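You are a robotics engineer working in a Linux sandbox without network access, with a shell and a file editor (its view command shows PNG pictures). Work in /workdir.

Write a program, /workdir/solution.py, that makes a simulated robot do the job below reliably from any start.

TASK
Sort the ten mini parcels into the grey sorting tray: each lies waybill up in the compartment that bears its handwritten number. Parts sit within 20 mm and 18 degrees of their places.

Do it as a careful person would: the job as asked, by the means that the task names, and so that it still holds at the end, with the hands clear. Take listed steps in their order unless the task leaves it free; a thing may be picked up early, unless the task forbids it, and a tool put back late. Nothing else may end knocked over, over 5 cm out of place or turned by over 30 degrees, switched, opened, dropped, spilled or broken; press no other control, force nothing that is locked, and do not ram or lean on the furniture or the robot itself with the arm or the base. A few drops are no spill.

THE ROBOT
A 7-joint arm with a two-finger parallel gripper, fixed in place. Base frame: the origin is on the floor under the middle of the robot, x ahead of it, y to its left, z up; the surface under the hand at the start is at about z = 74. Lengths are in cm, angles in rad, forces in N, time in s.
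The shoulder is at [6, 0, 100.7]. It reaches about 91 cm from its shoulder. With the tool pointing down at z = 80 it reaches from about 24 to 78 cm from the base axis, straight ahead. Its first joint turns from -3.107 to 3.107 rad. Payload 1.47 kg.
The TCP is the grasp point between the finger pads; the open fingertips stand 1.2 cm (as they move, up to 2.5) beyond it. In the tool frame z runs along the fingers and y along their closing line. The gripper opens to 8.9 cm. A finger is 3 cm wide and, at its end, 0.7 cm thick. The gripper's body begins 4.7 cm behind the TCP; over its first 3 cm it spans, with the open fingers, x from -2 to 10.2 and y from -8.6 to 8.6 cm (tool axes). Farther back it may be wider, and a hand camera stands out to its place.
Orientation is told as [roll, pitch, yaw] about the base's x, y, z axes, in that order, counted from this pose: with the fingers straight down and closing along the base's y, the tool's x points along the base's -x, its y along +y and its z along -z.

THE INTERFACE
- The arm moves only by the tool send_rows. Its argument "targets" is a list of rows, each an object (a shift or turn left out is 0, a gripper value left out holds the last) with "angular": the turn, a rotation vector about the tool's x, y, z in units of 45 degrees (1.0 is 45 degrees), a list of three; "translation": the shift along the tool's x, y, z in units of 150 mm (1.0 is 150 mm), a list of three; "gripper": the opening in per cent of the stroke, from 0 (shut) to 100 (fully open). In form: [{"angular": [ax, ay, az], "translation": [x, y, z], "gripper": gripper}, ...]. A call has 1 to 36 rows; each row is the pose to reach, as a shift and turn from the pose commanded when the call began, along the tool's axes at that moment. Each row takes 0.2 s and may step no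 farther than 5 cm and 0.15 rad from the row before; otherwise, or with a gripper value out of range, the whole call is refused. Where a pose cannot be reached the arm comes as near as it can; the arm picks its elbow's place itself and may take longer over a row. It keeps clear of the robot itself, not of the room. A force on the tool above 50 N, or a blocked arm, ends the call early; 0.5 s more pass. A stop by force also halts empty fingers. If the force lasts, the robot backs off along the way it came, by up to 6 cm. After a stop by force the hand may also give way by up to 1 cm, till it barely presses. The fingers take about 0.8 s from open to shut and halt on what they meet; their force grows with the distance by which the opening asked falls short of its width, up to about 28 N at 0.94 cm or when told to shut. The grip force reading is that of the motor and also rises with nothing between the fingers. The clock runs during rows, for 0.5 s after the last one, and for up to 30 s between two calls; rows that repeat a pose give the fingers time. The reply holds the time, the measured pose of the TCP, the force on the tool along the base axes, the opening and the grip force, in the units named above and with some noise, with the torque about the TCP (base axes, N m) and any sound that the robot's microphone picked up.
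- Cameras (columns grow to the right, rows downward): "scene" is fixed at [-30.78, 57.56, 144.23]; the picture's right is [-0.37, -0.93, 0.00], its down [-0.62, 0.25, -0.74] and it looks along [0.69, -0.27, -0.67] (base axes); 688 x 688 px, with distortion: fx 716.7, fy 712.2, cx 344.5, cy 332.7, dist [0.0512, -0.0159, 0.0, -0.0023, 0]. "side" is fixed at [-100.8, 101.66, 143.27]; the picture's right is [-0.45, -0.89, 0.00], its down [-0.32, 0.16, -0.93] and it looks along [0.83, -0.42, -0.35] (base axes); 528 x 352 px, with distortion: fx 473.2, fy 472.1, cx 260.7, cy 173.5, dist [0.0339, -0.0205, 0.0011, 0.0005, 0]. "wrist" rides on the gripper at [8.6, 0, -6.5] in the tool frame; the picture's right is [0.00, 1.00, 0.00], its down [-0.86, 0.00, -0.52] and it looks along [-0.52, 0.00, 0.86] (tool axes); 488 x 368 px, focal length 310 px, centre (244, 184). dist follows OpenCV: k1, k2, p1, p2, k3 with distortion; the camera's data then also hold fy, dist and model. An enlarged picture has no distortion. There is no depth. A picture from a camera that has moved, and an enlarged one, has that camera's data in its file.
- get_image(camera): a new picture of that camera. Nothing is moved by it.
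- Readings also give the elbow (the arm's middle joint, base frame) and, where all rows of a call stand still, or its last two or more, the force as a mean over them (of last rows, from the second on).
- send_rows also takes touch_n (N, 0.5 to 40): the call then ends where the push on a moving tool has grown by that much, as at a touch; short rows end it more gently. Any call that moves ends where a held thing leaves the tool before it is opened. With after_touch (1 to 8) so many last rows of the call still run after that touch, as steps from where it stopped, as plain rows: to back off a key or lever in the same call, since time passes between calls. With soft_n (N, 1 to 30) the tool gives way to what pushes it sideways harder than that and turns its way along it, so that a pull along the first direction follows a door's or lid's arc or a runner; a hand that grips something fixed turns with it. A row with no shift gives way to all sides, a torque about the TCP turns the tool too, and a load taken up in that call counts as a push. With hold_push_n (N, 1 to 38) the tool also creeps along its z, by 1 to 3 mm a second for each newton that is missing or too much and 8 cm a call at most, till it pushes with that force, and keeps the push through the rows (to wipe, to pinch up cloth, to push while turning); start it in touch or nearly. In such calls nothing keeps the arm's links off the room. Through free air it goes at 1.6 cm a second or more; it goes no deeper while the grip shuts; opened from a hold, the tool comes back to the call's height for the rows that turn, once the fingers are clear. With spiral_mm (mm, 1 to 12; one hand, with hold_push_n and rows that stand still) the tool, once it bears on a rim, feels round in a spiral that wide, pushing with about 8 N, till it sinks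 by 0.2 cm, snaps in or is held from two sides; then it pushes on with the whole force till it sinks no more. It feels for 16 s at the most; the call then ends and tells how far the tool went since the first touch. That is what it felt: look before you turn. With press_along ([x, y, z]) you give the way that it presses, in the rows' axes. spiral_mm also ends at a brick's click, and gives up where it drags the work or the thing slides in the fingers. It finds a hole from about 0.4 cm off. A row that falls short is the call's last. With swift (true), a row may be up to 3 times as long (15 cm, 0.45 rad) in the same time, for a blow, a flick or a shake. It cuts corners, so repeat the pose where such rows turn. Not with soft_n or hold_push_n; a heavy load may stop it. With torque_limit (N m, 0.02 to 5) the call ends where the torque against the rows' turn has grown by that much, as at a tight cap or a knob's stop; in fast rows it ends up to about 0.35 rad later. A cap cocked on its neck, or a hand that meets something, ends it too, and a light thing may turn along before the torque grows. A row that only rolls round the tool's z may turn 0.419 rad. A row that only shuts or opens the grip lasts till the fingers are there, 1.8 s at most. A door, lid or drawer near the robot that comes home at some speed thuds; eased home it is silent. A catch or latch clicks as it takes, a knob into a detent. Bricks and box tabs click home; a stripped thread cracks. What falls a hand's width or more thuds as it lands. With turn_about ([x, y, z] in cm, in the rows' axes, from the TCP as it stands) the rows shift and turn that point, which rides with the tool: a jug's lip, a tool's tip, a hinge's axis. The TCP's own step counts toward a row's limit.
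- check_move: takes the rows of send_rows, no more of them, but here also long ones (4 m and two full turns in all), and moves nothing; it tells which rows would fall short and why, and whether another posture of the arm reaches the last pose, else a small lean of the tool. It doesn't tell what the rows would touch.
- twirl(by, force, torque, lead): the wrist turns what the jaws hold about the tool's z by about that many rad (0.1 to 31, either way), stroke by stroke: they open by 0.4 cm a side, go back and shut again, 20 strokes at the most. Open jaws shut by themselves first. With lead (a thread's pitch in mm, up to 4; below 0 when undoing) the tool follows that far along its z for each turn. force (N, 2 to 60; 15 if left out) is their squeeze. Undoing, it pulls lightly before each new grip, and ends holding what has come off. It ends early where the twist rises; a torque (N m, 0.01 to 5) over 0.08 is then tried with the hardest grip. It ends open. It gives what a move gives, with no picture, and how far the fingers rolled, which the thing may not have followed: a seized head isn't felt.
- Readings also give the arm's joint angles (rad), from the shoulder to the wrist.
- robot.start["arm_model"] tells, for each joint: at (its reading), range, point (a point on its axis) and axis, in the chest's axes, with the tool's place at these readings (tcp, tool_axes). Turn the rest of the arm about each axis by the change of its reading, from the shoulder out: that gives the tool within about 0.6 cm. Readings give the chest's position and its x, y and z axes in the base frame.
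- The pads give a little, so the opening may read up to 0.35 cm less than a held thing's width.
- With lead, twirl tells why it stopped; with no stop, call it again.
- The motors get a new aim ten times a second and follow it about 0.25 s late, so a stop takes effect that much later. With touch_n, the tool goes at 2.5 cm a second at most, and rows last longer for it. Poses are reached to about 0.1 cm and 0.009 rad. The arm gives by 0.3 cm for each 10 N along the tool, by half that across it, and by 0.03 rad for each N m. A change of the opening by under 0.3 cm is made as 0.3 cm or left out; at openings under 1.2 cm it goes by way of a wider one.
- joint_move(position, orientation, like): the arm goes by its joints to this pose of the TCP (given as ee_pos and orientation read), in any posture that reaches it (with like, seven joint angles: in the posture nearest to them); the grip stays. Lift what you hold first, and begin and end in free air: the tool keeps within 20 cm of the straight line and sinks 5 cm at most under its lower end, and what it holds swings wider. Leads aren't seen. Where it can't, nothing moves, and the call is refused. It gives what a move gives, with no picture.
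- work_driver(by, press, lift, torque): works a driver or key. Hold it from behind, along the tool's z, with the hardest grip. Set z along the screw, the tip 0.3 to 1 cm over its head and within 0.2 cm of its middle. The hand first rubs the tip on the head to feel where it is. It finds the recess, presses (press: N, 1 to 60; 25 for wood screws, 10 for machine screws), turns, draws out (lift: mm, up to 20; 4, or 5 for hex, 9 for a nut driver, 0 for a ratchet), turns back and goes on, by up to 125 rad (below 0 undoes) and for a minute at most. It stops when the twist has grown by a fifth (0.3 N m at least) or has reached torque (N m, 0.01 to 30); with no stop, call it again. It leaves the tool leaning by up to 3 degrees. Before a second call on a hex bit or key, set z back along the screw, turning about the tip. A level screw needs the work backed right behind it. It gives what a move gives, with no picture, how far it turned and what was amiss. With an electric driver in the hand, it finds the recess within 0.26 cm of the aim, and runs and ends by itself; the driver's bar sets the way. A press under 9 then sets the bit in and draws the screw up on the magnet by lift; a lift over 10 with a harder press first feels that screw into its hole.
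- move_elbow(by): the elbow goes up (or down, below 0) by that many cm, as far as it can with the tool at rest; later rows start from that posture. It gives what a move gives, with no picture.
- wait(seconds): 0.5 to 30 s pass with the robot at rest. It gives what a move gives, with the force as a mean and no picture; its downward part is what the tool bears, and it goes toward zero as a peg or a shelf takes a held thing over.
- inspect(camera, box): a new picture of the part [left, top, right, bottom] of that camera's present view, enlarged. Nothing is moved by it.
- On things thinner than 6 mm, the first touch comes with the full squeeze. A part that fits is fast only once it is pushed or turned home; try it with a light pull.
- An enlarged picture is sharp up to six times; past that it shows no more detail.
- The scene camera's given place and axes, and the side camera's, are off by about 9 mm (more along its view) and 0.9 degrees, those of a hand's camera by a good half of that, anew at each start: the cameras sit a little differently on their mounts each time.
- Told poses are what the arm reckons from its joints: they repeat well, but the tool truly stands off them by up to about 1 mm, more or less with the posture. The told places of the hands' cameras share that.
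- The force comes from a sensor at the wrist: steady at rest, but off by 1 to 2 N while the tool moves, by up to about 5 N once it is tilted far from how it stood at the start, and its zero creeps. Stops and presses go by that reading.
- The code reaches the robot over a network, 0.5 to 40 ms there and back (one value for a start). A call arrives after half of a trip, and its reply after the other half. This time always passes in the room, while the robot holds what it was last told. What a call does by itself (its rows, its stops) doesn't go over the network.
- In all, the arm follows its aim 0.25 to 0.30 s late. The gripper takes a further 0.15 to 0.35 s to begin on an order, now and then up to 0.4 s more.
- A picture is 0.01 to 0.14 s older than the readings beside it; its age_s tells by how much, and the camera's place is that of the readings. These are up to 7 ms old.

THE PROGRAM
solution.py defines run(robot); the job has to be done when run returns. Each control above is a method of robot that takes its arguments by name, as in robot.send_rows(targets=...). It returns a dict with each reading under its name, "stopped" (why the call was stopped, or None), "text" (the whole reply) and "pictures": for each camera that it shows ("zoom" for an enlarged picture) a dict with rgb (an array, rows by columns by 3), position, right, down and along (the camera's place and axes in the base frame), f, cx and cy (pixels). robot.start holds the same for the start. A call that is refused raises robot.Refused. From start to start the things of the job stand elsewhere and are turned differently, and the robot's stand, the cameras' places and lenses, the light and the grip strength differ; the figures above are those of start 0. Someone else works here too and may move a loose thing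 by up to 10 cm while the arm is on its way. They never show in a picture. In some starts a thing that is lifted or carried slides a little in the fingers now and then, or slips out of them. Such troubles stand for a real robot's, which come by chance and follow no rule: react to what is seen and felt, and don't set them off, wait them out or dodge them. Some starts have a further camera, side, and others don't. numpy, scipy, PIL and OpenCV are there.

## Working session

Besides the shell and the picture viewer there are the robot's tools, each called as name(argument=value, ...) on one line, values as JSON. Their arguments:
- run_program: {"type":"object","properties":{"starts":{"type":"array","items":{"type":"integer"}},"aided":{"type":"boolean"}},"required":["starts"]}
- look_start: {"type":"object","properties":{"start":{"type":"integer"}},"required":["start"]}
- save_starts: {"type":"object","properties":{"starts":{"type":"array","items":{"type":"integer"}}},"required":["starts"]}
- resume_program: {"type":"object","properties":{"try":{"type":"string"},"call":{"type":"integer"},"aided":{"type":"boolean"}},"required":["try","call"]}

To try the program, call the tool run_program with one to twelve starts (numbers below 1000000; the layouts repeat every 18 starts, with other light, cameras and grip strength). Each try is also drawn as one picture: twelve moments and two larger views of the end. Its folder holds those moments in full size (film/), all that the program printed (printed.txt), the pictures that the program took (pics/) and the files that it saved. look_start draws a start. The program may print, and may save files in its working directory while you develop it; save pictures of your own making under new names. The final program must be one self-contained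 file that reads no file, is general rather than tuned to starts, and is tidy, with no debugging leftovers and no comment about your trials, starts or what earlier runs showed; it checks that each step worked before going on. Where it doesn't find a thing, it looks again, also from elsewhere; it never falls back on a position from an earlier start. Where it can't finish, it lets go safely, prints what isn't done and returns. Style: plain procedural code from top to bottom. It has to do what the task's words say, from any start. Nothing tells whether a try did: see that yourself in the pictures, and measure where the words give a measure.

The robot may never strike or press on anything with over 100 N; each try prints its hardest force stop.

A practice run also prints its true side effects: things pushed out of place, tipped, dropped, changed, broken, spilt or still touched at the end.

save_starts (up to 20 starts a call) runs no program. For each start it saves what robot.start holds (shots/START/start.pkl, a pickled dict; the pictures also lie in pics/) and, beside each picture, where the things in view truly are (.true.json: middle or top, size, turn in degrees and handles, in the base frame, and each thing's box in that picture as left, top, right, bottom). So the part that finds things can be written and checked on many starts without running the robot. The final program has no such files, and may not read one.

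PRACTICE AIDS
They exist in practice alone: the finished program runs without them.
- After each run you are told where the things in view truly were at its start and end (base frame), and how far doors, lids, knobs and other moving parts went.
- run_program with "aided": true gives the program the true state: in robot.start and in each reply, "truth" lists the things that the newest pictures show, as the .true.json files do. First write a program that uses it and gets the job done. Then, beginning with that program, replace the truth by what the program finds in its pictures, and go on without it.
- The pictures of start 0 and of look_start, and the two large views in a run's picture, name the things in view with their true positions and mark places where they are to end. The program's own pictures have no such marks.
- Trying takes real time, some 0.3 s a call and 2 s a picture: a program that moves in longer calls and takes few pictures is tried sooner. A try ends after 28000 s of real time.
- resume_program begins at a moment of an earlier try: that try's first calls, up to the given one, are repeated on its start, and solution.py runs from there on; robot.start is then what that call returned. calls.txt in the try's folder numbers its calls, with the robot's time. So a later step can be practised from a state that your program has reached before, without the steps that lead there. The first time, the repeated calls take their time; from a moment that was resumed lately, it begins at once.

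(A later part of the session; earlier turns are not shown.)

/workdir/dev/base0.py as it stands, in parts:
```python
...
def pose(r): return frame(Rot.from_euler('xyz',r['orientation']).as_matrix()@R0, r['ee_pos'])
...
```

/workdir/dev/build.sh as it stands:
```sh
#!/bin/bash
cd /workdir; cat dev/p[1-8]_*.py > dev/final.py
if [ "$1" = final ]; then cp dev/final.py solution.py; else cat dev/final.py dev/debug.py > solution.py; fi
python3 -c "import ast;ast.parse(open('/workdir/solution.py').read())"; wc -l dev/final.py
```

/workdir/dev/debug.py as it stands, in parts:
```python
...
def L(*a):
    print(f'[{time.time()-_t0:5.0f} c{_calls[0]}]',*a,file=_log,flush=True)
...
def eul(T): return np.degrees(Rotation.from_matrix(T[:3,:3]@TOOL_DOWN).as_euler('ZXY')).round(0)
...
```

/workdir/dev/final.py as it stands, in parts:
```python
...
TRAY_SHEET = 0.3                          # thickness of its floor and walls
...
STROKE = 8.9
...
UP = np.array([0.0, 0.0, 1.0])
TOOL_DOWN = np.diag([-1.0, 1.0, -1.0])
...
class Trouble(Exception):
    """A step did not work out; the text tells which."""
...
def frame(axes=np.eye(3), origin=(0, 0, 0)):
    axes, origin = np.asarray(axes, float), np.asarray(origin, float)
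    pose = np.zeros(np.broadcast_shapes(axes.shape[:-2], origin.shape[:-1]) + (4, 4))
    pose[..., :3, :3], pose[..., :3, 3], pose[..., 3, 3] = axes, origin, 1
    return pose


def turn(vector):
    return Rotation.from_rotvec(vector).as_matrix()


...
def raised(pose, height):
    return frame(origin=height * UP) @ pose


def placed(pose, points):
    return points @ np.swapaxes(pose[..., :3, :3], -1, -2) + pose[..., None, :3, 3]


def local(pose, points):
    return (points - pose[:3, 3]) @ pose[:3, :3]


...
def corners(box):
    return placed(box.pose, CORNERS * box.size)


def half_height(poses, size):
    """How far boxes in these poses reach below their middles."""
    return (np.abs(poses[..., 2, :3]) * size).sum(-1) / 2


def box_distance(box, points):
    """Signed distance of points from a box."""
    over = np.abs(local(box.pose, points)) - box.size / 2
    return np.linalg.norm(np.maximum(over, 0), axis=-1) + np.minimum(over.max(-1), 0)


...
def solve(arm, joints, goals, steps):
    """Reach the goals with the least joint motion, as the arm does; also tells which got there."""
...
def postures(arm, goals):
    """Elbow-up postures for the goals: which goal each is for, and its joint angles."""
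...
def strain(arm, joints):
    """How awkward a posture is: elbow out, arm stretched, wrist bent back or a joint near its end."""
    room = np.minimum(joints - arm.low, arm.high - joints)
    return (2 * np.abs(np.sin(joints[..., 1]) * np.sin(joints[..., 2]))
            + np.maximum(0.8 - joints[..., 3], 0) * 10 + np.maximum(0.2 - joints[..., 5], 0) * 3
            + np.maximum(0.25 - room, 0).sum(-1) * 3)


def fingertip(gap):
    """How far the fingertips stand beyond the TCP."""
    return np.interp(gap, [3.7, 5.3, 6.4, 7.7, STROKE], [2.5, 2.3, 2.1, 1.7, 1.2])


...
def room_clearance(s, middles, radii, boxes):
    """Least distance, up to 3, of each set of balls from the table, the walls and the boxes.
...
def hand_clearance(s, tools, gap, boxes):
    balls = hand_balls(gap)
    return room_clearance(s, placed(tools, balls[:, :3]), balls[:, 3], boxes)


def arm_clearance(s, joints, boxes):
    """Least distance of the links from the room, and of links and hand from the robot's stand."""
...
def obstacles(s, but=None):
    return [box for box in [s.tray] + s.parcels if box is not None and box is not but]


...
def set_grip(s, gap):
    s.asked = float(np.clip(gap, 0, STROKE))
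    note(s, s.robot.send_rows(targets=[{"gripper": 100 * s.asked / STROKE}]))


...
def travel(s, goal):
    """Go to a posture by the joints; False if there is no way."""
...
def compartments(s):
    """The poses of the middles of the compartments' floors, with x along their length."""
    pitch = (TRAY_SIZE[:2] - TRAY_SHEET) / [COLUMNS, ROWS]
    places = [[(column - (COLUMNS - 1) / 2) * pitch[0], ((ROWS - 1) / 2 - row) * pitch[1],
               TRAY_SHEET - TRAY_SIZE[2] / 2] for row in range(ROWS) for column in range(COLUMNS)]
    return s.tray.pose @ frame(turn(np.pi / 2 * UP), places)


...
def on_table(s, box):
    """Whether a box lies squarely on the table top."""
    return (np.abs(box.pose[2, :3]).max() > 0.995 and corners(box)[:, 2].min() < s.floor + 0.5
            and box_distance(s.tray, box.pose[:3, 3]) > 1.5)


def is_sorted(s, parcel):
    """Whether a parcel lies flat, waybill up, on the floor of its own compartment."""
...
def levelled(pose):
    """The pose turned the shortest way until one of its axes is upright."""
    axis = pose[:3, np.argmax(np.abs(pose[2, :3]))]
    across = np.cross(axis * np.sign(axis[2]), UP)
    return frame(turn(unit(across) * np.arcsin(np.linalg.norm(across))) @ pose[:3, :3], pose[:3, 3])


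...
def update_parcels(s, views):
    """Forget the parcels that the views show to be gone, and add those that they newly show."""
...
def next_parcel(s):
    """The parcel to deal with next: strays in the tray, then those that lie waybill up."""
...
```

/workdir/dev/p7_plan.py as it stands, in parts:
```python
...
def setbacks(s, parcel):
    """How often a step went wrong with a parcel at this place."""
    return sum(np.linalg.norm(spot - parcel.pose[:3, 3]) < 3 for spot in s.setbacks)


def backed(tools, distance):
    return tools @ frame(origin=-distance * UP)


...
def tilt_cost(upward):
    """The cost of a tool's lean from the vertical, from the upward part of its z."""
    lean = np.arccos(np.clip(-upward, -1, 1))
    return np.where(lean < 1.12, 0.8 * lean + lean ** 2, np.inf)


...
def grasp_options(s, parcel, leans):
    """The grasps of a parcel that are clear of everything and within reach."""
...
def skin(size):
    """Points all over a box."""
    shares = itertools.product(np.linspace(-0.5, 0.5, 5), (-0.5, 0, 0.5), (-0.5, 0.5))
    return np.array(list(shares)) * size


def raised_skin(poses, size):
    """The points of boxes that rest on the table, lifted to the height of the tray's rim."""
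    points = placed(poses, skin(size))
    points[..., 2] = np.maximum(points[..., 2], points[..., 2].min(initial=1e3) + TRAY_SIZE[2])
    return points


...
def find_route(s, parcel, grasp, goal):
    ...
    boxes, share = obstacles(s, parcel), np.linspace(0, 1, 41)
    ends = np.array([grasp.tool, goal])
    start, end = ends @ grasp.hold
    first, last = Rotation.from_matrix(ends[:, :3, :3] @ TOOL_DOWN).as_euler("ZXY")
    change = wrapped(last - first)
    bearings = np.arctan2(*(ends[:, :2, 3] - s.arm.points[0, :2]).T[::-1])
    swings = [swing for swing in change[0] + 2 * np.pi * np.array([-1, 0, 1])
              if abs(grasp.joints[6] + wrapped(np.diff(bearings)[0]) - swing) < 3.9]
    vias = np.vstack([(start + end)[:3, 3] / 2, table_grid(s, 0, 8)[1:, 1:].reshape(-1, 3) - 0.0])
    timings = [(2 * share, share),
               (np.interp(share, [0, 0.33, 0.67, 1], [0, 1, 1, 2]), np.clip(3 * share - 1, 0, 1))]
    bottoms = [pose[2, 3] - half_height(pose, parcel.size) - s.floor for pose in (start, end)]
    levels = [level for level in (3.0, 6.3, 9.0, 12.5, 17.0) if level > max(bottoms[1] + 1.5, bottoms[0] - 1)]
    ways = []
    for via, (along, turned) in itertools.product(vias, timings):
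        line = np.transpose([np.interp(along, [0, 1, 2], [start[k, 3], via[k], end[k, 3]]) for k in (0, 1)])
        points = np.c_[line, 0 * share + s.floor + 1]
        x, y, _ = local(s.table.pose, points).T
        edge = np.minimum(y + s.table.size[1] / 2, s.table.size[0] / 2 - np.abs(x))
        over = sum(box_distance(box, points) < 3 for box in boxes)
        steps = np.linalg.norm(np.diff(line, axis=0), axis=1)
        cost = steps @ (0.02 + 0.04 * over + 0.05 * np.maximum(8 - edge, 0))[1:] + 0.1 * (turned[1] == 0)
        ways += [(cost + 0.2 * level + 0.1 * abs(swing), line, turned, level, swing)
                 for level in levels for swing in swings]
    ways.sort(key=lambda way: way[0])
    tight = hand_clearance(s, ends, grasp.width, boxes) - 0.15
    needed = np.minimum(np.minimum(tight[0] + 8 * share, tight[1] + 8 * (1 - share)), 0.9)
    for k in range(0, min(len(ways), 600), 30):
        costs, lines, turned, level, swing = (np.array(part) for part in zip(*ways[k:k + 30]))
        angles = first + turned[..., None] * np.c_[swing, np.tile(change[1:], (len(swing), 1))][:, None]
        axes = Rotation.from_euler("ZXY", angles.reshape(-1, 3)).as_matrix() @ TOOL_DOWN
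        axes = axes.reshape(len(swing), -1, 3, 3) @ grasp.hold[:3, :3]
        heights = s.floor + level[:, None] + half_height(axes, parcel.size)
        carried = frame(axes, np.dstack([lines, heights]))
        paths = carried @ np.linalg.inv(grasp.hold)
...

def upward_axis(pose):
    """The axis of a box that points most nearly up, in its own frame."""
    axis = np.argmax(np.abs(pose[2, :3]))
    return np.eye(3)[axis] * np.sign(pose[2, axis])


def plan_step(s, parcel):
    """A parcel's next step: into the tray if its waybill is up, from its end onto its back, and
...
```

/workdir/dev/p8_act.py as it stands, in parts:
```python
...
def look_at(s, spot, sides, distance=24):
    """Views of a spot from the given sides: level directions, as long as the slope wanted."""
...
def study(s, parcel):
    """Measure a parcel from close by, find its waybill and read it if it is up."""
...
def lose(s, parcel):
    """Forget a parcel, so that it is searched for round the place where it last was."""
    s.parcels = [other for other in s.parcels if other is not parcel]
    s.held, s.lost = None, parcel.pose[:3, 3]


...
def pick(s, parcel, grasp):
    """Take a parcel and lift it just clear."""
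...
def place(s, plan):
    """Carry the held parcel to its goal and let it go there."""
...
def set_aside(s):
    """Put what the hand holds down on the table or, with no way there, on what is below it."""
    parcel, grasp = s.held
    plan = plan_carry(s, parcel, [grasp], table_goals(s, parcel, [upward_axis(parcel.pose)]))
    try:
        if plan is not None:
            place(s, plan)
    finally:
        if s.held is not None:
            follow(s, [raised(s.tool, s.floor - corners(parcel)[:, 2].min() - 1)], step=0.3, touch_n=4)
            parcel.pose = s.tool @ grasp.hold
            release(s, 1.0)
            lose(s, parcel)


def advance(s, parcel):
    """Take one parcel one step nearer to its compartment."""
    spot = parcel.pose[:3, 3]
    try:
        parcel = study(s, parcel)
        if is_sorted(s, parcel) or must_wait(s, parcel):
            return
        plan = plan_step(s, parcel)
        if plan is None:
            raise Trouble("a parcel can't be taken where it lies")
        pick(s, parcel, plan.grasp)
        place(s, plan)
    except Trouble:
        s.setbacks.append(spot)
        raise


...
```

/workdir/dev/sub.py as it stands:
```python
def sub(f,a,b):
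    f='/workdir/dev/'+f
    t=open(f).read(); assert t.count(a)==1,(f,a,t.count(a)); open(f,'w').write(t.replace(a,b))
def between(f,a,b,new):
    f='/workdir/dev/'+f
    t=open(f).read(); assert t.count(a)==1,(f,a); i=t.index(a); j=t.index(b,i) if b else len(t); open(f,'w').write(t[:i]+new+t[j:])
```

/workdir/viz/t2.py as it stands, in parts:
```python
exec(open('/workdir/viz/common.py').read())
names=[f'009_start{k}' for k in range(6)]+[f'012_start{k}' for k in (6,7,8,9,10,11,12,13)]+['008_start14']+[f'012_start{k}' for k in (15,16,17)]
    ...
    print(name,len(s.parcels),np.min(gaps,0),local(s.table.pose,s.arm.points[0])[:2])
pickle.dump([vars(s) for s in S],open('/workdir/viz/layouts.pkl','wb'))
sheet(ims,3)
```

View /workdir/viz/a.png

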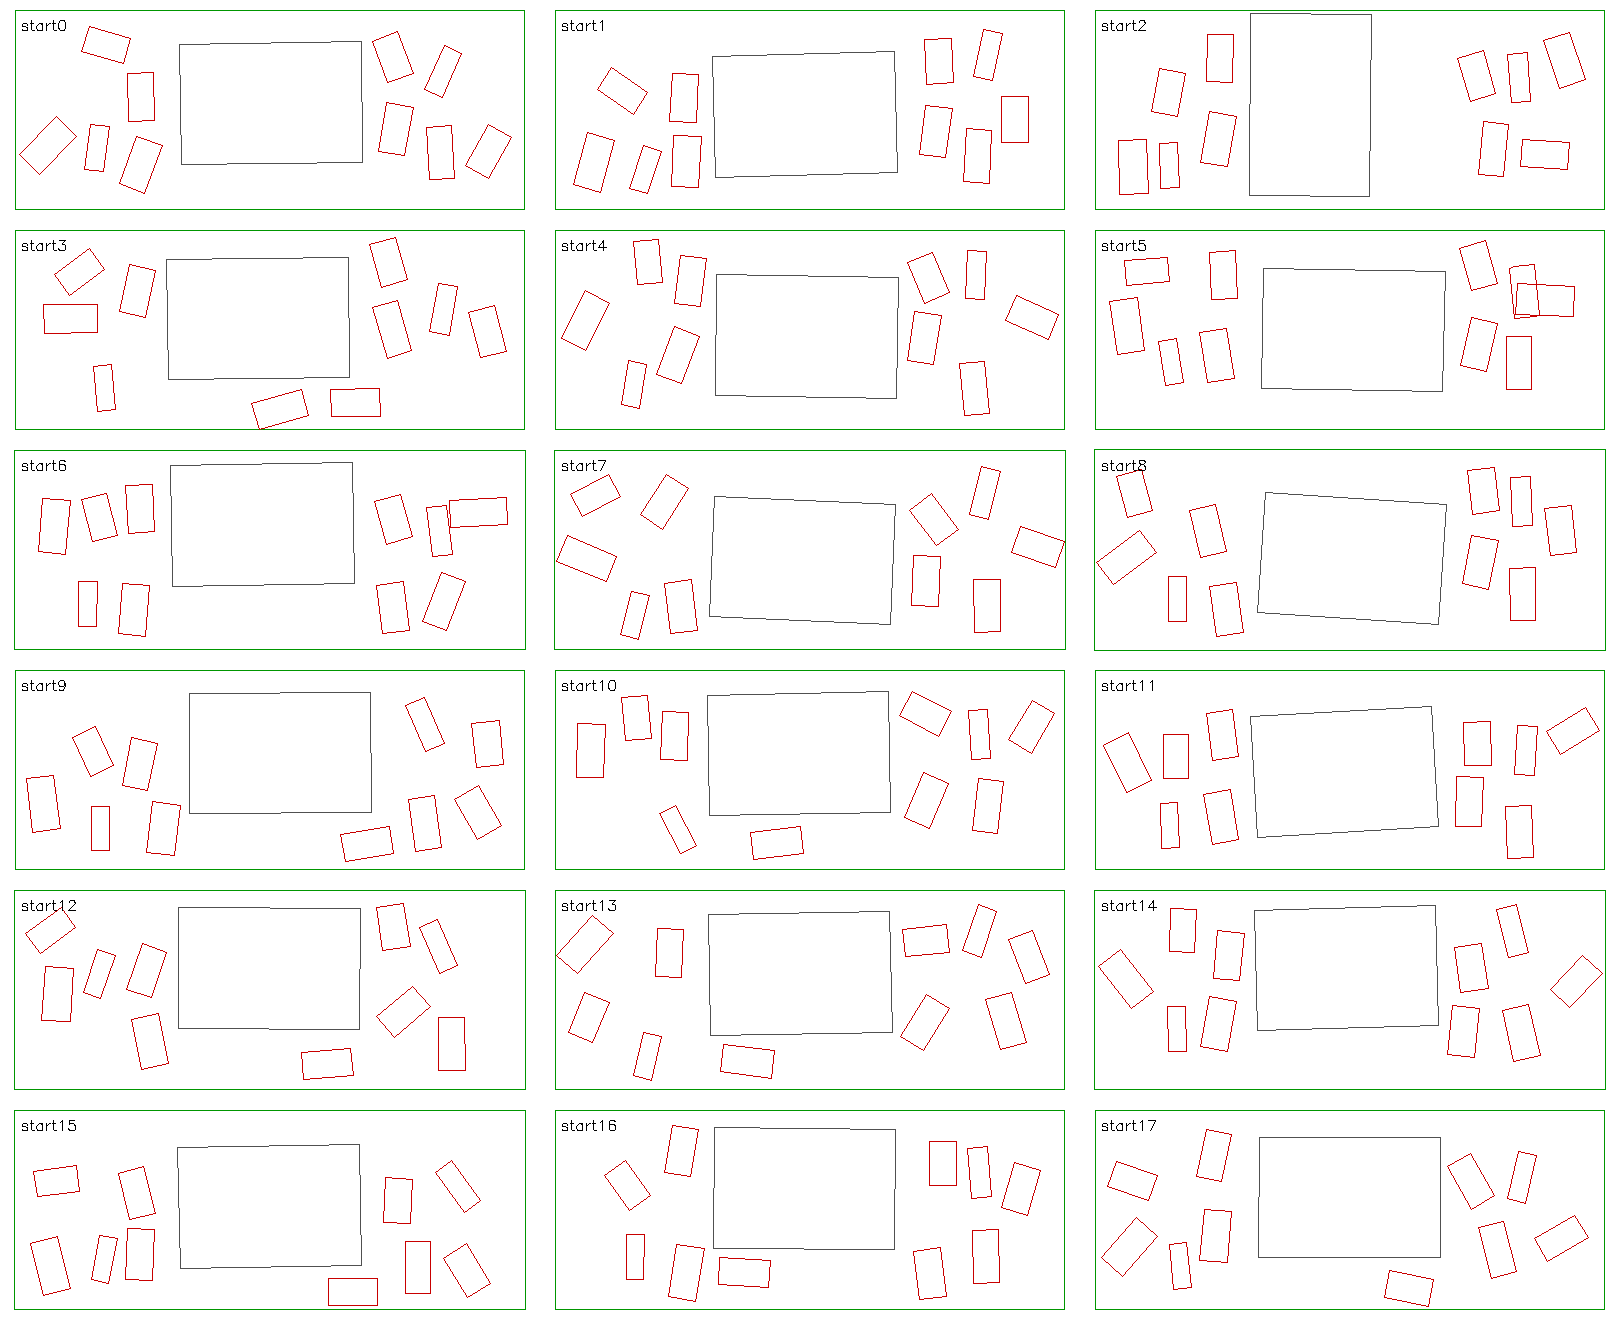

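```bash
cd /workdir && nproc && cat dev/p6_find.py
```

```text
2
# ---------------------------------------------------------------- table and tray

def table_from(s, points, green):
    """The table as the rectangle round the green points, with its y away from the robot."""
    patches, _ = ndimage.label(grown(grown(green, -2), 2))
    areas = np.bincount(patches[patches > 0], minlength=1)
    if areas.max() < 1500:
        return None
    top = points[areas[patches] > 0.1 * areas.max()]
    middle, sides, angle = cv2.minAreaRect(top[:, :2].astype(np.float32))
    angle = np.radians(angle) + (sides[0] < sides[1]) * np.pi / 2
    if turn(angle * UP)[:2, 1] @ (middle - s.arm.points[0, :2]) < 0:
        angle += np.pi
    return make_box(frame(turn(angle * UP), [*middle, s.floor - 1.2]), [max(sides), min(sides), 2.4])


def find_table(s, views):
    """The table, from where the views show its green; None if they don't."""
    line = np.arange(-120, 120, 0.5)
    points = np.stack(np.meshgrid(line, line, [s.floor], indexing="ij"), -1)[:, :, 0]
    votes = np.zeros(points.shape[:2])
    for view in views:
        ahead = local(view.pose, points)[..., 2] > 10
        marks = (view.green - 0.7 * view.grey) * ~view.hidden
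        votes += ahead * sample(marks, project(view, points))
    return table_from(s, points, votes > 0.5)


def refit_table(s, views):
    """Measure the table's edges, which tell where the walls are."""
    sights = [(view, (view.green.astype(np.float32) - view.grey)
               * ~(view.hidden | silhouette(view, s.tray, 0.3)), whole) for view in views]
    spread = [2, 2, 1, 1e-4, 1e-4, 0.05, 3, 3, 1e-3]
    table = find_table(s, views) or s.table
    s.table = fit_box(table, sights, spread, floor=s.floor - table.size[2], reach=2).box


def find_tray(s, views):
    """The tray, searched for all over the table; None if it isn't seen."""
    def build(rows):
        poses = frame(turn(rows[:, 2:] * UP), np.c_[rows[:, :2], 0 * rows[:, 0] + height])
        return poses, np.tile(TRAY_SIZE, (len(rows), 1)), 0

    height, rng = s.floor + TRAY_SIZE[2] / 2, np.random.default_rng(0)
    marks = [tray_marks(s, view) for view in views]
    rays = weighted_rays(views, marks, s.table.pose[:3, 3], s.table.size[0] / 2, 2.0)
    spots = placed(s.table.pose, rng.uniform(-0.3, 0.3, (300, 3)) * s.table.size * [1, 0.6, 0])
    first = np.c_[spots[:, :2], rng.uniform(0, np.pi, 300)]
    box, _ = search_box(rays, build, first, np.array([3, 3, 0.2]), 20, 60)
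    if s.tray is not None and box.pose[:3, 0] @ s.tray.pose[:3, 0] < 0:
        box.pose = box.pose @ frame(turn(np.pi * UP))
    fit = refit_tray(box, views, marks)
    return fit.box if fit.good > 60 else None


def refit_tray(tray, views, marks, screens=()):
    sights = [(view, mark, whole) for view, mark in zip(views, marks)]
    return fit_box(tray, sights, [1, 1, 1e-3, 1e-4, 1e-4, 0.05] + [1e-3] * 3, screens, reach=1.8)


def calibrate(s, views):
    """Find how the hand's camera truly sits, and with it the tray and the table's height."""
    sights = [(view, tray_marks(s, view), whole) for view in views]
    spread = [1, 1, 0.3, 1e-4, 1e-4, 0.05, 0.1, 0.1, 1e-3] + [0.7] * 3 + [0.012] * 3
    fit = fit_box(make_box(s.tray.pose, TRAY_SIZE), sights, spread, reach=1.8)
    s.tray, s.correction, s.mount = fit.box, s.correction @ fit.lens, s.mount @ fit.lens
    s.floor = corners(s.tray)[:, 2].min()
    for view in views:
        view.pose = view.pose @ fit.lens
    return fit.good > 200 and fit.share > 0.5


def tray_walls(s):
    length, depth, height = TRAY_SIZE
    walls = [([x * (length - TRAY_SHEET), 0, 0], [TRAY_SHEET, depth, height])
             for x in np.linspace(-0.5, 0.5, COLUMNS + 1)]
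    walls += [([0, y * (depth - TRAY_SHEET), 0], [length, TRAY_SHEET, height])
              for y in np.linspace(-0.5, 0.5, ROWS + 1)]
    return [make_box(s.tray.pose @ frame(origin=middle), size) for middle, size in walls]


def tray_has_moved(s, view):
    """Whether a view shows table where the tray was, or a label across one of its walls."""
    area = (view.f[0] / (view.pose[2, 3] - s.floor)) ** 2
    table = grown(view.green & ~view.hidden & silhouette(view, s.tray, -0.4), -2)
    walls = np.any([silhouette(view, wall, -0.1) for wall in tray_walls(s)], 0)
    for parcel in s.parcels:
        walls &= ~silhouette(view, parcel, 1.0)
    return table.sum() > 4 * area or (grown(view.yellow, -1) & walls).sum() > 4 * area


# ---------------------------------------------------------------- parcels

def make_parcel(box):
    """A parcel with its axes sorted by size; which side bears the waybill is not known yet."""
    order = np.argsort(-box.size)
    axes = box.pose[:3, order]
    axes[:, 2] = np.cross(axes[:, 0], axes[:, 1])
    return Record(pose=frame(axes, box.pose[:3, 3]), size=box.size[order], paper=None,
                  misfit=None, place=None)


def on_table(s, box):
    """Whether a box lies squarely on the table top."""
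    return (np.abs(box.pose[2, :3]).max() > 0.995 and corners(box)[:, 2].min() < s.floor + 0.5
            and box_distance(s.tray, box.pose[:3, 3]) > 1.5)


def is_sorted(s, parcel):
    """Whether a parcel lies flat, waybill up, on the floor of its own compartment."""
    if parcel.place is None:
        return False
    within = np.linalg.inv(compartments(s)[parcel.place]) @ parcel.pose
    return (np.abs(within[:2, 3]).max() < 1.7 and within[2, 3] - parcel.size[2] / 2 < 0.65
            and within[2, 2] > np.cos(0.12) and abs(within[0, 0]) > np.cos(0.25))


def parcel_sights(parcel, views, marks):
    """The outlines to fit a parcel to: its own and, once that is known, its waybill's."""
    def waybill(box):
        return make_box(box.pose @ parcel.paper.pose, parcel.paper.size)

    sights = [(view, mark, edges) for view, mark in zip(views, marks)]
    if parcel.paper is not None:
        sights += [(view, paper_marks(view), waybill) for view in views
                   if unit(local(parcel.pose, view.pose[:3, 3]))[2] > 0.5]
    return sights


def refit_parcel(s, parcel, views, marks, sizing=1e-3, reach=1.2):
    """Fit a parcel anew; sizing is how far its size may change."""
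    screens = [box for box in s.parcels if box is not parcel] + tray_walls(s)
    start, spread, floor = make_box(parcel.pose, parcel.size), [1, 1, 0.6, 0.12, 0.12, 0.2], None
    if on_table(s, parcel):
        start.pose, spread, floor = levelled(parcel.pose), [2, 2, 1, 1e-4, 1e-4, 0.3], s.floor
    return fit_box(start, parcel_sights(parcel, views, marks), spread + [sizing] * 3, screens, floor,
                   reach=reach)


def levelled(pose):
    """The pose turned the shortest way until one of its axes is upright."""
    axis = pose[:3, np.argmax(np.abs(pose[2, :3]))]
    across = np.cross(axis * np.sign(axis[2]), UP)
    return frame(turn(unit(across) * np.arcsin(np.linalg.norm(across))) @ pose[:3, :3], pose[:3, 3])


def is_gone(parcel, views, marks):
    """Whether a view shows the table or a tray label where a parcel is thought to be."""
    for view, mark in zip(views, marks):
        area = (view.f[0] / np.linalg.norm(parcel.pose[:3, 3] - view.pose[:3, 3])) ** 2
        inner = make_box(parcel.pose @ frame(), parcel.size - 1.0)
        inner.pose[2, 3] += 0.2
        background = silhouette(view, inner) & (mark < 0) & (view.green | view.yellow)
        if grown(background, -2).sum() > 3 * area:
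            return True
    return False


def unexplained(views, marks, boxes):
    """The marks without those that the boxes account for."""
    left = []
    for view, mark in zip(views, marks):
        covered = np.zeros(mark.shape, bool)
        for box in boxes:
            covered |= silhouette(view, box, 0.15)
        left.append(mark * ~covered)
    return left


def strongest_spot(s, views, marks):
    """Where the marks most agree on a parcel, or None."""
    best, spot = 0.55, None
    for height in (2.0, 4.5, 7.0):
        points = table_grid(s, height)
        votes = np.array([sample(mark, project(view, points)) for view, mark in zip(views, marks)])
        score = np.minimum(np.maximum(votes, 0).sum(0), 3) * (votes.min(0) > -0.5)
        score = ndimage.gaussian_filter(score, 3) - 0.05 * height
        if score.max() > best:
            best, spot = score.max(), points[np.unravel_index(score.argmax(), score.shape)]
    return spot


def search_parcel(s, views, marks, spot):
    """The box that best explains the marks round a spot: resting on the table or, where that is
    clearly better, lying anyhow on other things."""
    rays = weighted_rays(views, marks, spot, 9, 0.7)
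    worth = np.maximum(rays[2], 0).sum()
    rests = Rotation.from_euler("xy", [[0, 0], [90, 0], [0, 90]], degrees=True).as_matrix()
    others = [box for box in s.parcels if np.linalg.norm(box.pose[:3, 3] - spot) < 16]
    probes = np.array(list(itertools.product(np.linspace(-0.4, 0.4, 5), (-0.35, 0.35), (-0.35, 0.35))))

    def build(rows):
        """A row holds x, y, heading, which face is down, the size, two tilts and a height."""
        sizes = np.clip(rows[:, 4:7], SMALLEST, LARGEST)
        axes = turn(rows[:, 2:3] * UP) @ turn(rows[:, 7:] * [1, 1, 0]) @ rests[rows[:, 3].astype(int)]
        poses = frame(axes, np.c_[rows[:, :2], half_height(axes, sizes) + s.floor + np.abs(rows[:, 9])])
        inner = placed(poses, probes * sizes[:, None])
        overlap = sum((box_distance(box, inner) < 0).mean(1) for box in others)
        return poses, sizes - ROUNDING, overlap * worth

    rng = np.random.default_rng(1)
    first = np.zeros((900, 10))
    first[:, :2], first[:, 2] = spot[:2] + rng.normal(0, 1.3, (900, 2)), rng.uniform(0, np.pi, 900)
    first[:, 3], first[:, 4:7] = np.arange(900) % 3, (SMALLEST + LARGEST) / 2
    spread = np.array([0.8, 0.8, 0.15, 0, 0.6, 0.4, 0.5, 0, 0, 0])
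    box, score = max((search_box(rays, build, first[k::3], spread, 12, 80) for k in range(3)),
                     key=lambda found: found[1])
    if any(box_distance(other, corners(box)).min() < 0.7 for other in others + [s.tray]):
        first[:, 7:] = rng.normal(0, [0.3, 0.25, 1.8], (900, 3))
        spread[7:] = 0.15, 0.12, 0.6
        loose, loose_score = max((search_box(rays, build, first[k::3], spread, 22, 150) for k in range(3)),
                                 key=lambda found: found[1])
        if loose_score > score + 0.03 * worth:
            box = loose
    return make_box(box.pose, box.size + ROUNDING)


def update_parcels(s, views):
    """Forget the parcels that the views show to be gone, and add those that they newly show."""
    marks = [parcel_marks(s, view) for view in views]
    s.parcels = [parcel for parcel in s.parcels if not is_gone(parcel, views, marks)]
    blanks = []
    while len(s.parcels) < PARCEL_COUNT and len(blanks) < 3:
        left = unexplained(views, marks, s.parcels + blanks)
        spot = strongest_spot(s, views, left)
        if spot is None:
            break
        fit = refit_parcel(s, make_parcel(search_parcel(s, views, left, spot)), views, marks, 0.4, 0.8)
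        if fit.good > 20 and fit.share > 0.25:
            s.parcels.append(make_parcel(fit.box))
        else:
            blanks.append(make_box(frame(origin=spot), [5, 5, 4]))
    return marks


def turn_z_to_waybill(parcel, views):
    """Choose a parcel's axes so that z leaves the waybill: the face that shows paper or, failing
    that, the broadest one not seen to be bare. Tells whether paper was seen."""
    best = None
    for quarter in range(4):
        pose = parcel.pose @ frame(turn([quarter * np.pi / 2, 0, 0]))
        size = parcel.size[[0, 2, 1]] if quarter % 2 else parcel.size
        sheet = face_sheet(pose @ frame(origin=size[2] / 2 * UP), 0.6 * size[0], 0.6 * size[1], 0.2)
        marks = [sample(paper_marks(view), project(view, sheet)) for view in views
                 if unit(view.pose[:3, 3] - sheet.mean((0, 1))) @ pose[:3, 2] > 0.25]
        paper = min((mark.mean() for mark in marks if np.abs(mark).mean() > 0.6), default=0)
        score = 3 * (paper > 0.5) - 3 * (paper < -0.3) + size[1] - size[2]
        if best is None or score > best[0]:
            best = score, pose, size, paper > 0.5
    _, parcel.pose, parcel.size, seen = best
    return seen
```

```bash
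cd /workdir && python3 - <<'E'
exec(open('/workdir/dev/sub.py').read())
sub('p7_plan.py',"""    tight = hand_clearance(s, ends, grasp.width, boxes) - 0.15
""","""    tight = np.minimum(hand_clearance(s, ends, grasp.width, boxes),
                       room_clearance(s, placed(raised(ends @ grasp.hold, 3), skin(parcel.size)), 0, [])) - 0.15
""")
sub('p7_plan.py',".reshape(-1, 3) - 0.0])",".reshape(-1, 3)])")
E
dev/build.sh; grep -n "def compartments" -A14 dev/final.py; cat > viz/mc.py <<'E'
exec(open('/workdir/viz/common.py').read())
import copy
SIZES={58:(10.3,5.5,4.0,0),85:(9.1,4.9,3.6,1),27:(9.7,5.3,4.6,2),21:(10.5,5.2,4.4,2),70:(8.7,5.1,4.2,0),52:(10.7,5.6,3.4,0),16:(9.9,5.4,3.8,0),63:(8.9,5.5,4.8,0),35:(10.1,5.0,4.0,1),76:(9.3,5.3,3.5,0)}
LAY=pickle.load(open('/workdir/viz/layouts.pkl','rb'))
G=np.array(list(itertools.product(np.linspace(-.5,.5,9),np.linspace(-.5,.5,5),(-.4,0,.4))))
def valid(s,p,gap):
    c=local(s.table.pose,corners(p)); L,D,_=s.table.size
    if np.abs(c[:,0]).max()>L/2-0.05 or np.abs(c[:,1]).max()>D/2-0.05: return False
    pts=placed(p.pose,G*p.size)
    return all(box_distance(o,pts).min()>gap and box_distance(p,placed(o.pose,G*o.size)).min()>gap for o in obstacles(s,p))
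def make(seed,gap=1.8):
    rng=np.random.default_rng(seed)
    s=Record(**copy.deepcopy(LAY[seed%18])); s.chance=np.random.default_rng(0); s.doubt=0; s.setbacks=[]; s.impatient=False; s.parcels=[]
    for n,(l,w,h,k) in SIZES.items():
        while True:
            ax=turn(rng.uniform(0,2*np.pi)*UP)@turn([k*np.pi/2*rng.choice([-1,1]),0,0]); size=np.array([l,w,h])
            xy=placed(s.table.pose,np.array([[rng.uniform(-50,50),rng.uniform(-19,19),0]]))[0]
            p=Record(pose=frame(ax,[xy[0],xy[1],s.floor+half_height(ax,size)]),size=size,paper=None,misfit=None,place=s.numbers.index(n),n=n)
            if valid(s,p,gap): break
        s.parcels.append(p)
    return s
def desc(s,p):
    x=local(s.table.pose,p.pose[:3,3]); a=np.degrees(np.arctan2(*(p.pose[:3,0]@s.table.pose[:3,:3])[1::-1]))
    c=local(s.table.pose,corners(p)); L,D,_=s.table.size
    return f"#{p.n} ({x[0]:.1f},{x[1]:.1f}) yaw {a:.0f} up {upward_axis(p.pose)} wall x {L/2-np.abs(c[:,0]).max():.1f} y {D/2-c[:,1].max():.1f} reach {np.linalg.norm(p.pose[:2,3]-s.arm.points[0,:2]):.1f}"
def play(s):
    steps=0
    for _ in range(70):
        p=next_parcel(s)
        if p is None: return steps,[]
        if setbacks(s,p)>1: break
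        plan=plan_step(s,p)
        if plan is None: s.setbacks.append(p.pose[:3,3].copy()); continue
        steps+=1
        if plan.goals is None: p.pose=plan.goal; continue
        p.pose=levelled(plan.goal); p.pose[2,3]=s.floor+half_height(p.pose,p.size)+plan.goals.in_tray*TRAY_SHEET
        if plan.goals.in_tray: p.pose=compartments(s)[p.place]@frame(origin=p.size[2]/2*UP)
        s.tool=plan.route[-1]
    return steps,[p for p in s.parcels if not is_sorted(s,p)]
if __name__=='__main__':
    for seed in range(int(sys.argv[1]),int(sys.argv[2])):
        s=make(seed,float(sys.argv[3]) if len(sys.argv)>3 else 1.8); t=time.time(); steps,left=play(s)
        print(seed,steps,len(s.setbacks),'%.0fs'%(time.time()-t),[desc(s,p)+f' g{len(grasp_options(s,p,range(-30,31,10)))}' for p in left],flush=True)
E
export OMP_NUM_THREADS=1 OPENBLAS_NUM_THREADS=1; (timeout 500 python3 viz/mc.py 0 60 > viz/m1.txt &  timeout 500 python3 viz/mc.py 60 120 > viz/m2.txt; wait); cat viz/m1.txt viz/m2.txt
```

```text
1710 dev/final.py
746:def compartments(s):
747-    """The poses of the middles of the compartments' floors, with x along their length."""
748-    pitch = (TRAY_SIZE[:2] - TRAY_SHEET) / [COLUMNS, ROWS]
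749-    places = [[(column - (COLUMNS - 1) / 2) * pitch[0], ((ROWS - 1) / 2 - row) * pitch[1],
750-               TRAY_SHEET - TRAY_SIZE[2] / 2] for row in range(ROWS) for column in range(COLUMNS)]
751-    return s.tray.pose @ frame(turn(np.pi / 2 * UP), places)
752-
753-
754-def read_labels(s, views):
755-    """The number in each compartment, or None if one can't be read."""
756-    misfits = []
757-    for floor in compartments(s):
758-        readings = []
759-        for view in sorted(views, key=lambda view: abs(unit(local(floor, view.pose[:3, 3]))[1])):
760-            pixels = project(view, face_sheet(floor, 8, 6.6, 0.05))
0 18 0 23s []
1 18 0 36s []
2 18 0 33s []
3 18 0 31s []
4 17 2 26s ['#63 (24.2,16.2) yaw 0 up [0. 0. 1.] wall x 22.3 y 1.0 reach 64.3 g0']
5 18 0 33s []
6 18 0 30s []
7 18 0 32s []
8 19 0 24s []
9 18 0 34s []
10 19 0 33s []
11 18 0 37s []
12 18 0 33s []
13 18 0 27s []
14 18 0 33s []
15 18 0 33s []
60 18 0 27s []
61 18 0 33s []
62 17 2 24s ['#63 (-3.2,15.7) yaw 0 up [0. 0. 1.] wall x 43.4 y 1.6 reach 55.3 g0']
63 18 0 34s []
64 18 0 33s []
65 14 4 37s ['#85 (-47.5,13.2) yaw -100 up [0. 1. 0.] wall x 0.8 y 2.0 reach 79.3 g0', '#70 (-5.2,16.3) yaw -0 up [0. 0. 1.] wall x 41.3 y 1.1 reach 67.3 g0']
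66 18 0 35s []
67 18 0 26s []
68 18 0 35s []
69 19 0 36s []
70 18 0 32s []
71 17 2 35s ['#76 (28.1,16.9) yaw 1 up [0. 0. 1.] wall x 18.2 y 0.4 reach 64.9 g0']
72 18 0 30s []
73 18 0 31s []
74 19 0 37s []
```

```bash
cd /workdir && python3 - <<'E'
exec(open('/workdir/dev/sub.py').read())
sub('p7_plan.py',"""def upward_axis(pose):""",'''def plan_slide(s, parcel):
    """How the shut fingertips can slide a parcel to where it has more room; or None."""
    boxes, shares = obstacles(s, parcel), np.linspace(0, 1, 5)[:, None, None]
    headings = turn(np.arange(12)[:, None] * np.pi / 6 * UP) @ s.table.pose[:3, :3]
    shifts = frame(origin=shares * 4.5 * headings[:, :, 0])
    room = room_clearance(s, raised_skin(shifts @ parcel.pose, parcel.size), 0, boxes)
    ends = (shifts[-1] @ parcel.pose)[:, :3, 3]
    costs = 0.1 * np.linalg.norm(ends - s.table.pose[:3, 3], axis=1) - room[-1]
    costs += s.chance.uniform(0, 0.3 * setbacks(s, parcel), len(costs))
    usable = (room > min(room[0, 0] - 0.2, 0.5)).all(0)
    usable &= local(s.table.pose, ends)[:, 1] > 5 - s.table.size[1] / 2
    leans = turn((np.array([0, 0.2, 0.35, 0.5, 0.65, 0.8])[:, None, None] * headings[:, :, 0]).reshape(-1, 3))
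    axes = (leans[11:, None] @ headings @ TOOL_DOWN).reshape(-1, 3, 3)
    for k in [k for k in np.argsort(costs) if usable[k]]:
        way = headings[k, :, 0]
        behind = (parcel.size / 2 / (np.abs(way @ parcel.pose[:3, :3]) + 1e-9)).min() - 0.8
        spot = parcel.pose[:3, 3] - behind * way + half_height(parcel.pose, parcel.size) * UP
        tools = backed(frame(axes, spot), fingertip(0))
        stops = np.array([raised(tools, 6), tools, shifts[-1, k] @ tools, shifts[-1, k] @ raised(tools, 6)])
        good = np.flatnonzero((hand_clearance(s, raised(stops, 0.5), 0, boxes) > 0.3).all(0))
        which, hover = postures(s.arm, stops[0, good])
        if not len(which):
            continue
        joints, which = hover, good[which]
        total = tilt_cost(tools[which, 2, 2])
        for stop in stops[:, which]:
            joints, reached = solve(s.arm, joints, stop, 5)
            reached &= (arm_clearance(s, joints, boxes) > 1.5) & (strain(s.arm, joints) < 2.5)
            total = np.where(reached, total + strain(s.arm, joints) / 4, np.inf)
        if np.isfinite(total.min()):
            return Record(hover=hover[total.argmin()], tool=tools[which[total.argmin()]], shift=shifts[-1, k])
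    return None


def upward_axis(pose):''')
sub('p8_act.py',"""def advance(s, parcel):""",'''def slide(s, parcel):
    """Press the shut fingertips lightly on a parcel and slide it out of a tight place."""
    plan = plan_slide(s, parcel) if on_table(s, parcel) else None
    if plan is None:
        raise Trouble("a parcel can't be taken where it lies")
    set_grip(s, 0)
    if not travel(s, plan.hover):
        raise Trouble("there is no way to a parcel")
    if follow(s, [raised(plan.tool, 2)], step=0.5, touch_n=4):
        follow(s, [raised(plan.tool, -0.5)], step=0.1, touch_n=4)
        if s.stopped:
            follow(s, [plan.shift @ s.tool], step=0.4, touch_n=12)
            parcel.pose = plan.shift @ parcel.pose
    follow(s, [raised(s.tool, 6)], step=1.5)
    lose(s, parcel)


def advance(s, parcel):''')
sub('p8_act.py',"""        if plan is None:
            raise Trouble("a parcel can't be taken where it lies")
        pick(s, parcel, plan.grasp)
        place(s, plan)
""","""        if plan is not None:
            pick(s, parcel, plan.grasp)
            place(s, plan)
        elif setbacks(s, parcel):
            slide(s, parcel)
            s.setbacks.append(spot)
        else:
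            raise Trouble("a parcel has too little room round it")
""")
E
dev/build.sh
cat > dev/t_slide.py <<'E'

_f=follow
def follow(s,poses,**k):
    r=_f(s,poses,**k)
    if k.get('step') in (0.1,0.4):
        w=s.robot.wait(seconds=0.5); L('   after',k,s.stopped,w['force'],s.tool[:3,3])
    return r
def sort_parcels(s):
    for spot in [p.pose[:3,3].copy() for p in s.parcels]:
        try:
            p=min(s.parcels,key=lambda p:np.linalg.norm(p.pose[:3,3]-spot))
            p=study(s,p); before=p.pose.copy(); plan=plan_slide(s,p)
            if plan is None: L('no plan'); continue
            L('SLIDE',eul(plan.tool),'shift',plan.shift[:3,3],'local',plan.shift[:3,3]@p.pose[:3,:3])
            slide(s,p)
            spot,s.lost=np.r_[s.lost[:2],s.floor+2],None
            set_grip(s,STROKE)
            update_parcels(s, look_at(s, spot, 0.5 * turn(np.arange(3)[:, None] * 2.1 * UP)[:, 0], 28))
            q=min(s.parcels,key=lambda p:np.linalg.norm(p.pose[:3,3]-spot))
            L('RESULT',desc(s,q),'moved',q.pose[:3,3]-before[:3,3],'turn',np.degrees(np.arccos(abs(q.pose[:3,0]@before[:3,0]))))
        except Trouble as t: pass
    return True
E
cat dev/final.py dev/debug.py dev/t_slide.py > solution.py
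```

```text
1765 dev/final.py
```

run_program(starts=[7])

```text
start 7: the program ran to its end; ended at 456 s after 298 calls; force stops 0; side effects: none; picture: runs/013_start7/film.png
truly, at the start (base frame, cm): 
truly, at the end (base frame, cm): 
All ten parcels lie waybill up in their compartments.
```

```bash
cd /workdir && grep -v refit runs/013_start7/log.txt | cut -c1-210 | sed -n '12,$p'
```

```text
[   47 c40] STUDY #? tb(-42.8,10.9) z2.16 up[0. 0. 1.] size[8.6  5.05 4.32] n 10
[   58 c48] study -> #70 tb(-42.8,11.0) z2.01 up[-0.  0.  1.] size[8.83 5.31 4.01] misfit [0.07 0.15]
[   58 c48] SLIDE [126. -11.   0.] shift [ 2.67 -3.63 -0.  ] local [-4.5  -0.14 -0.  ]
[   70 c54]   follow stopped stopped in row 23: the force on the tool changed by as much as was asked; the commanded pose now lies on the row's line, as far along as the tool got {'step': 0.1, 'touch_n': 4} off
[   71 c55]    after {'step': 0.1, 'touch_n': 4} stopped in row 23: the force on the tool changed by as much as was asked; the commanded pose now lies on the row's line, as far along as the tool got [-0.3, -0.9
[   74 c57]    after {'step': 0.4, 'touch_n': 12} None [-0.2, -0.7, 1.4] [54.44 46.93 80.66]
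[   83 c65] RESULT #? tb(-42.5,11.2) z2.01 up[0. 0. 1.] size[8.75 5.27 4.02] moved [ 0.19 -0.3   0.  ] turn 0.08601049030963577
[   83 c65] STUDY #? tb(-25.7,-11.3) z1.98 up[-0.  0.  1.] size[10.13  5.43  3.96] n 10
[   92 c73] study -> #58 tb(-25.6,-11.4) z1.88 up[ 0. -0.  1.] size[10.24  5.58  3.75] misfit [0.12 0.25]
[   93 c73] SLIDE [156.   0.   0.] shift [ 4.47  0.5  -0.  ] local [ 4.46 -0.6  -0.  ]
[  102 c77]   follow stopped stopped in row 21: the force on the tool changed by as much as was asked; the commanded pose now lies on the row's line, as far along as the tool got {'step': 0.1, 'touch_n': 4} off
[  103 c78]    after {'step': 0.1, 'touch_n': 4} stopped in row 21: the force on the tool changed by as much as was asked; the commanded pose now lies on the row's line, as far along as the tool got [-0.2, -0.4
[  109 c80]    after {'step': 0.4, 'touch_n': 12} None [-0.2, -0.3, -0.1] [34.14 28.4  80.43]
[  118 c88] RESULT #? tb(-25.7,-11.2) z1.90 up[ 0. -0.  1.] size[10.19  5.52  3.8 ] moved [0.17 0.05 0.02] turn 0.6355775704970366
[  118 c88] STUDY #? tb(24.8,6.0) z2.43 up[ 0.  0. -1.] size[8.9  5.5  4.86] n 10
[  128 c98] study -> #63 tb(24.8,6.1) z2.31 up[ 0. -0.  1.] size[8.99 5.58 4.62] misfit [0.1  0.27]
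[  128 c98] SLIDE [156.   0.   0.] shift [ 3.63  2.67 -0.  ] local [ 4.47 -0.5  -0.  ]
[  139 c102]   follow stopped stopped in row 22: the force on the tool changed by as much as was asked; the commanded pose now lies on the row's line, as far along as the tool got {'step': 0.1, 'touch_n': 4} of
[  140 c103]    after {'step': 0.1, 'touch_n': 4} stopped in row 22: the force on the tool changed by as much as was asked; the commanded pose now lies on the row's line, as far along as the tool got [0.1, -0.2
[  145 c105]    after {'step': 0.4, 'touch_n': 12} None [-0.2, -0.2, 0.1] [ 57.48 -19.25  81.24]
[  156 c113] RESULT #? tb(24.8,6.2) z2.31 up[0. 0. 1.] size[9.   5.65 4.61] moved [ 0.09 -0.01 -0.  ] turn 0.8774421946619072
[  156 c113] STUDY #? tb(23.2,-6.2) z1.87 up[-0.  0.  1.] size[9.96 5.43 3.75] n 10
[  163 c121] study -> #16 tb(23.2,-6.3) z1.85 up[-0. -0.  1.] size[9.9  5.36 3.7 ] misfit [0.08 0.31]
[  163 c121] SLIDE [-174.    0.    0.] shift [-4.12  1.81 -0.  ] local [-3.96  2.14 -0.  ]
[  175 c125]   follow stopped stopped in row 22: the force on the tool changed by as much as was asked; the commanded pose now lies on the row's line, as far along as the tool got {'step': 0.1, 'touch_n': 4} of
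[  177 c126]    after {'step': 0.1, 'touch_n': 4} stopped in row 22: the force on the tool changed by as much as was asked; the commanded pose now lies on the row's line, as far along as the tool got [-0.4, -0.
[  181 c128]    after {'step': 0.4, 'touch_n': 12} None [0.2, -0.1, 0.3] [ 44.66 -19.68  80.23]
[  190 c136] RESULT #? tb(23.2,-6.4) z1.92 up[-0.  0.  1.] size[9.77 5.34 3.84] moved [-0.07  0.01  0.07] turn 0.28920317746381274
[  190 c136] STUDY #? tb(-44.6,-1.7) z1.70 up[-0.  0.  1.] size[10.69  5.54  3.39] n 10
[  205 c148] study -> #52 tb(-44.7,-1.7) z1.61 up[0. 0. 1.] size[10.73  5.7   3.21] misfit [0.12 0.22]
[  205 c148] SLIDE [ 42.  32. -21.] shift [ 0.5  -4.47 -0.  ] local [-4.15 -1.73 -0.  ]
[  219 c153]    after {'step': 0.1, 'touch_n': 4} None [-0.3, -1.5, 2.3] [41.08 51.93 78.69]
[  238 c167] RESULT #? tb(-38.0,1.2) z1.71 up[0. 0. 1.] size[10.66  5.65  3.42] moved [ 3.6  -6.27  0.1 ] turn 1.035463686668265
[  238 c167] STUDY #? tb(45.6,0.5) z1.72 up[0. 0. 1.] size[9.25 5.41 3.44] n 10
[  249 c179] study -> #76 tb(45.6,0.5) z1.76 up[0. 0. 1.] size[9.27 5.44 3.52] misfit [0.06 0.18]
[  249 c179] SLIDE [-30. -32. -21.] shift [-0.5   4.47 -0.  ] local [ 4.24  1.52 -0.  ]
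[  265 c183]   follow stopped stopped in row 18: the force on the tool changed by as much as was asked; the commanded pose now lies on the row's line, as far along as the tool got {'step': 0.1, 'touch_n': 4} of
[  267 c184]    after {'step': 0.1, 'touch_n': 4} stopped in row 18: the force on the tool changed by as much as was asked; the commanded pose now lies on the row's line, as far along as the tool got [1.8, 0.9,
[  272 c186]    after {'step': 0.4, 'touch_n': 12} None [1.7, 1.1, -0.8] [ 53.41 -39.18  80.11]
[  284 c196] RESULT #? tb(45.6,0.6) z1.76 up[ 0. -0.  1.] size[9.18 5.29 3.53] moved [0.09 0.08 0.  ] turn 0.7245020012588516
[  284 c196] STUDY #? tb(-29.1,9.7) z2.32 up[ 0. -0.  1.] size[9.65 5.31 4.63] n 10
[  295 c209] study -> #? tb(-29.0,9.7) z2.26 up[ 0.  0. -1.] size[9.67 5.32 4.52] misfit None
[  295 c209] SLIDE [-114.    0.    0.] shift [ 2.67 -3.63 -0.  ] local [-4.01 -2.05  0.  ]
[  308 c213]   follow stopped stopped in row 23: the force on the tool changed by as much as was asked; the commanded pose now lies on the row's line, as far along as the tool got {'step': 0.1, 'touch_n': 4} of
[  309 c214]    after {'step': 0.1, 'touch_n': 4} stopped in row 23: the force on the tool changed by as much as was asked; the commanded pose now lies on the row's line, as far along as the tool got [0.0, -0.5
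[  314 c216]    after {'step': 0.4, 'touch_n': 12} None [0.1, -0.1, -0.1] [54.45 34.14 81.03]
[  324 c224] RESULT #? tb(-28.9,9.7) z2.25 up[ 0.  0. -1.] size[9.74 5.35 4.5 ] moved [ 0.06 -0.08 -0.01] turn 0.1596129832437375
[  324 c224] STUDY #? tb(35.5,-11.1) z2.23 up[-0.  0. -1.] size[10.52  5.21  4.46] n 10
[  331 c233] study -> #? tb(35.5,-11.2) z2.15 up[-0. -0. -1.] size[10.51  5.25  4.3 ] misfit None
[  331 c233] SLIDE [-114.    0.    0.] shift [ 1.81  4.12 -0.  ] local [ 2.28 -3.88  0.  ]
[  340 c237]   follow stopped stopped in row 23: the force on the tool changed by as much as was asked; the commanded pose now lies on the row's line, as far along as the tool got {'step': 0.1, 'touch_n': 4} of
[  341 c238]    after {'step': 0.1, 'touch_n': 4} stopped in row 23: the force on the tool changed by as much as was asked; the commanded pose now lies on the row's line, as far along as the tool got [0.3, -0.2
[  345 c240]    after {'step': 0.4, 'touch_n': 12} None [0.1, 0.1, 0.4] [ 41.81 -30.17  80.85]
[  354 c248] RESULT #? tb(35.4,-11.1) z2.22 up[-0. -0. -1.] size[10.56  5.15  4.44] moved [0.05 0.09 0.07] turn 0.7347453980879505
[  354 c248] STUDY #? tb(35.0,11.4) z2.54 up[0. 1. 0.] size[9.78 5.08 3.91] n 10
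[  363 c257] study -> #? tb(35.0,11.4) z2.52 up[ 0.  1. -0.] size[9.96 5.03 3.88] misfit None
[  363 c257] SLIDE [ 36. -10.  -6.] shift [-4.47 -0.5  -0.  ] local [ 4.38 -0.   -1.03]
[  375 c263]   follow stopped stopped in row 23: the force on the tool changed by as much as was asked; the commanded pose now lies on the row's line, as far along as the tool got {'step': 0.1, 'touch_n': 4} of
[  376 c264]    after {'step': 0.1, 'touch_n': 4} stopped in row 23: the force on the tool changed by as much as was asked; the commanded pose now lies on the row's line, as far along as the tool got [0.1, 0.3,
[  379 c266]    after {'step': 0.4, 'touch_n': 12} None [0.8, 0.2, 0.1] [ 62.68 -29.07  81.62]
[  387 c274] RESULT #? tb(35.0,10.4) z2.59 up[0. 1. 0.] size[9.84 5.18 3.86] moved [-1.   -0.13  0.07] turn 0.2170375990727548
[  387 c274] STUDY #? tb(-35.0,-13.0) z2.59 up[0. 1. 0.] size[8.93 5.17 3.56] n 10
[  399 c283] study -> #? tb(-35.0,-12.9) z2.47 up[-0. -1.  0.] size[8.93 4.94 3.55] misfit None
[  399 c283] SLIDE [6. 0. 0.] shift [ 3.63  2.67 -0.  ] local [-3.23  0.   -3.13]
[  412 c287]   follow stopped stopped in row 23: the force on the tool changed by as much as was asked; the commanded pose now lies on the row's line, as far along as the tool got {'step': 0.1, 'touch_n': 4} of
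[  413 c288]    after {'step': 0.1, 'touch_n': 4} stopped in row 23: the force on the tool changed by as much as was asked; the commanded pose now lies on the row's line, as far along as the tool got [0.0, 0.2,
[  418 c290]    after {'step': 0.4, 'touch_n': 12} None [0.2, 0.1, 0.3] [33.62 39.16 81.4 ]
[  427 c298] RESULT #? tb(-35.1,-12.9) z2.51 up[0. 1. 0.] size[8.92 5.02 3.55] moved [0.01 0.08 0.04] turn 0.3971356437615164
[  427 c298] END
```

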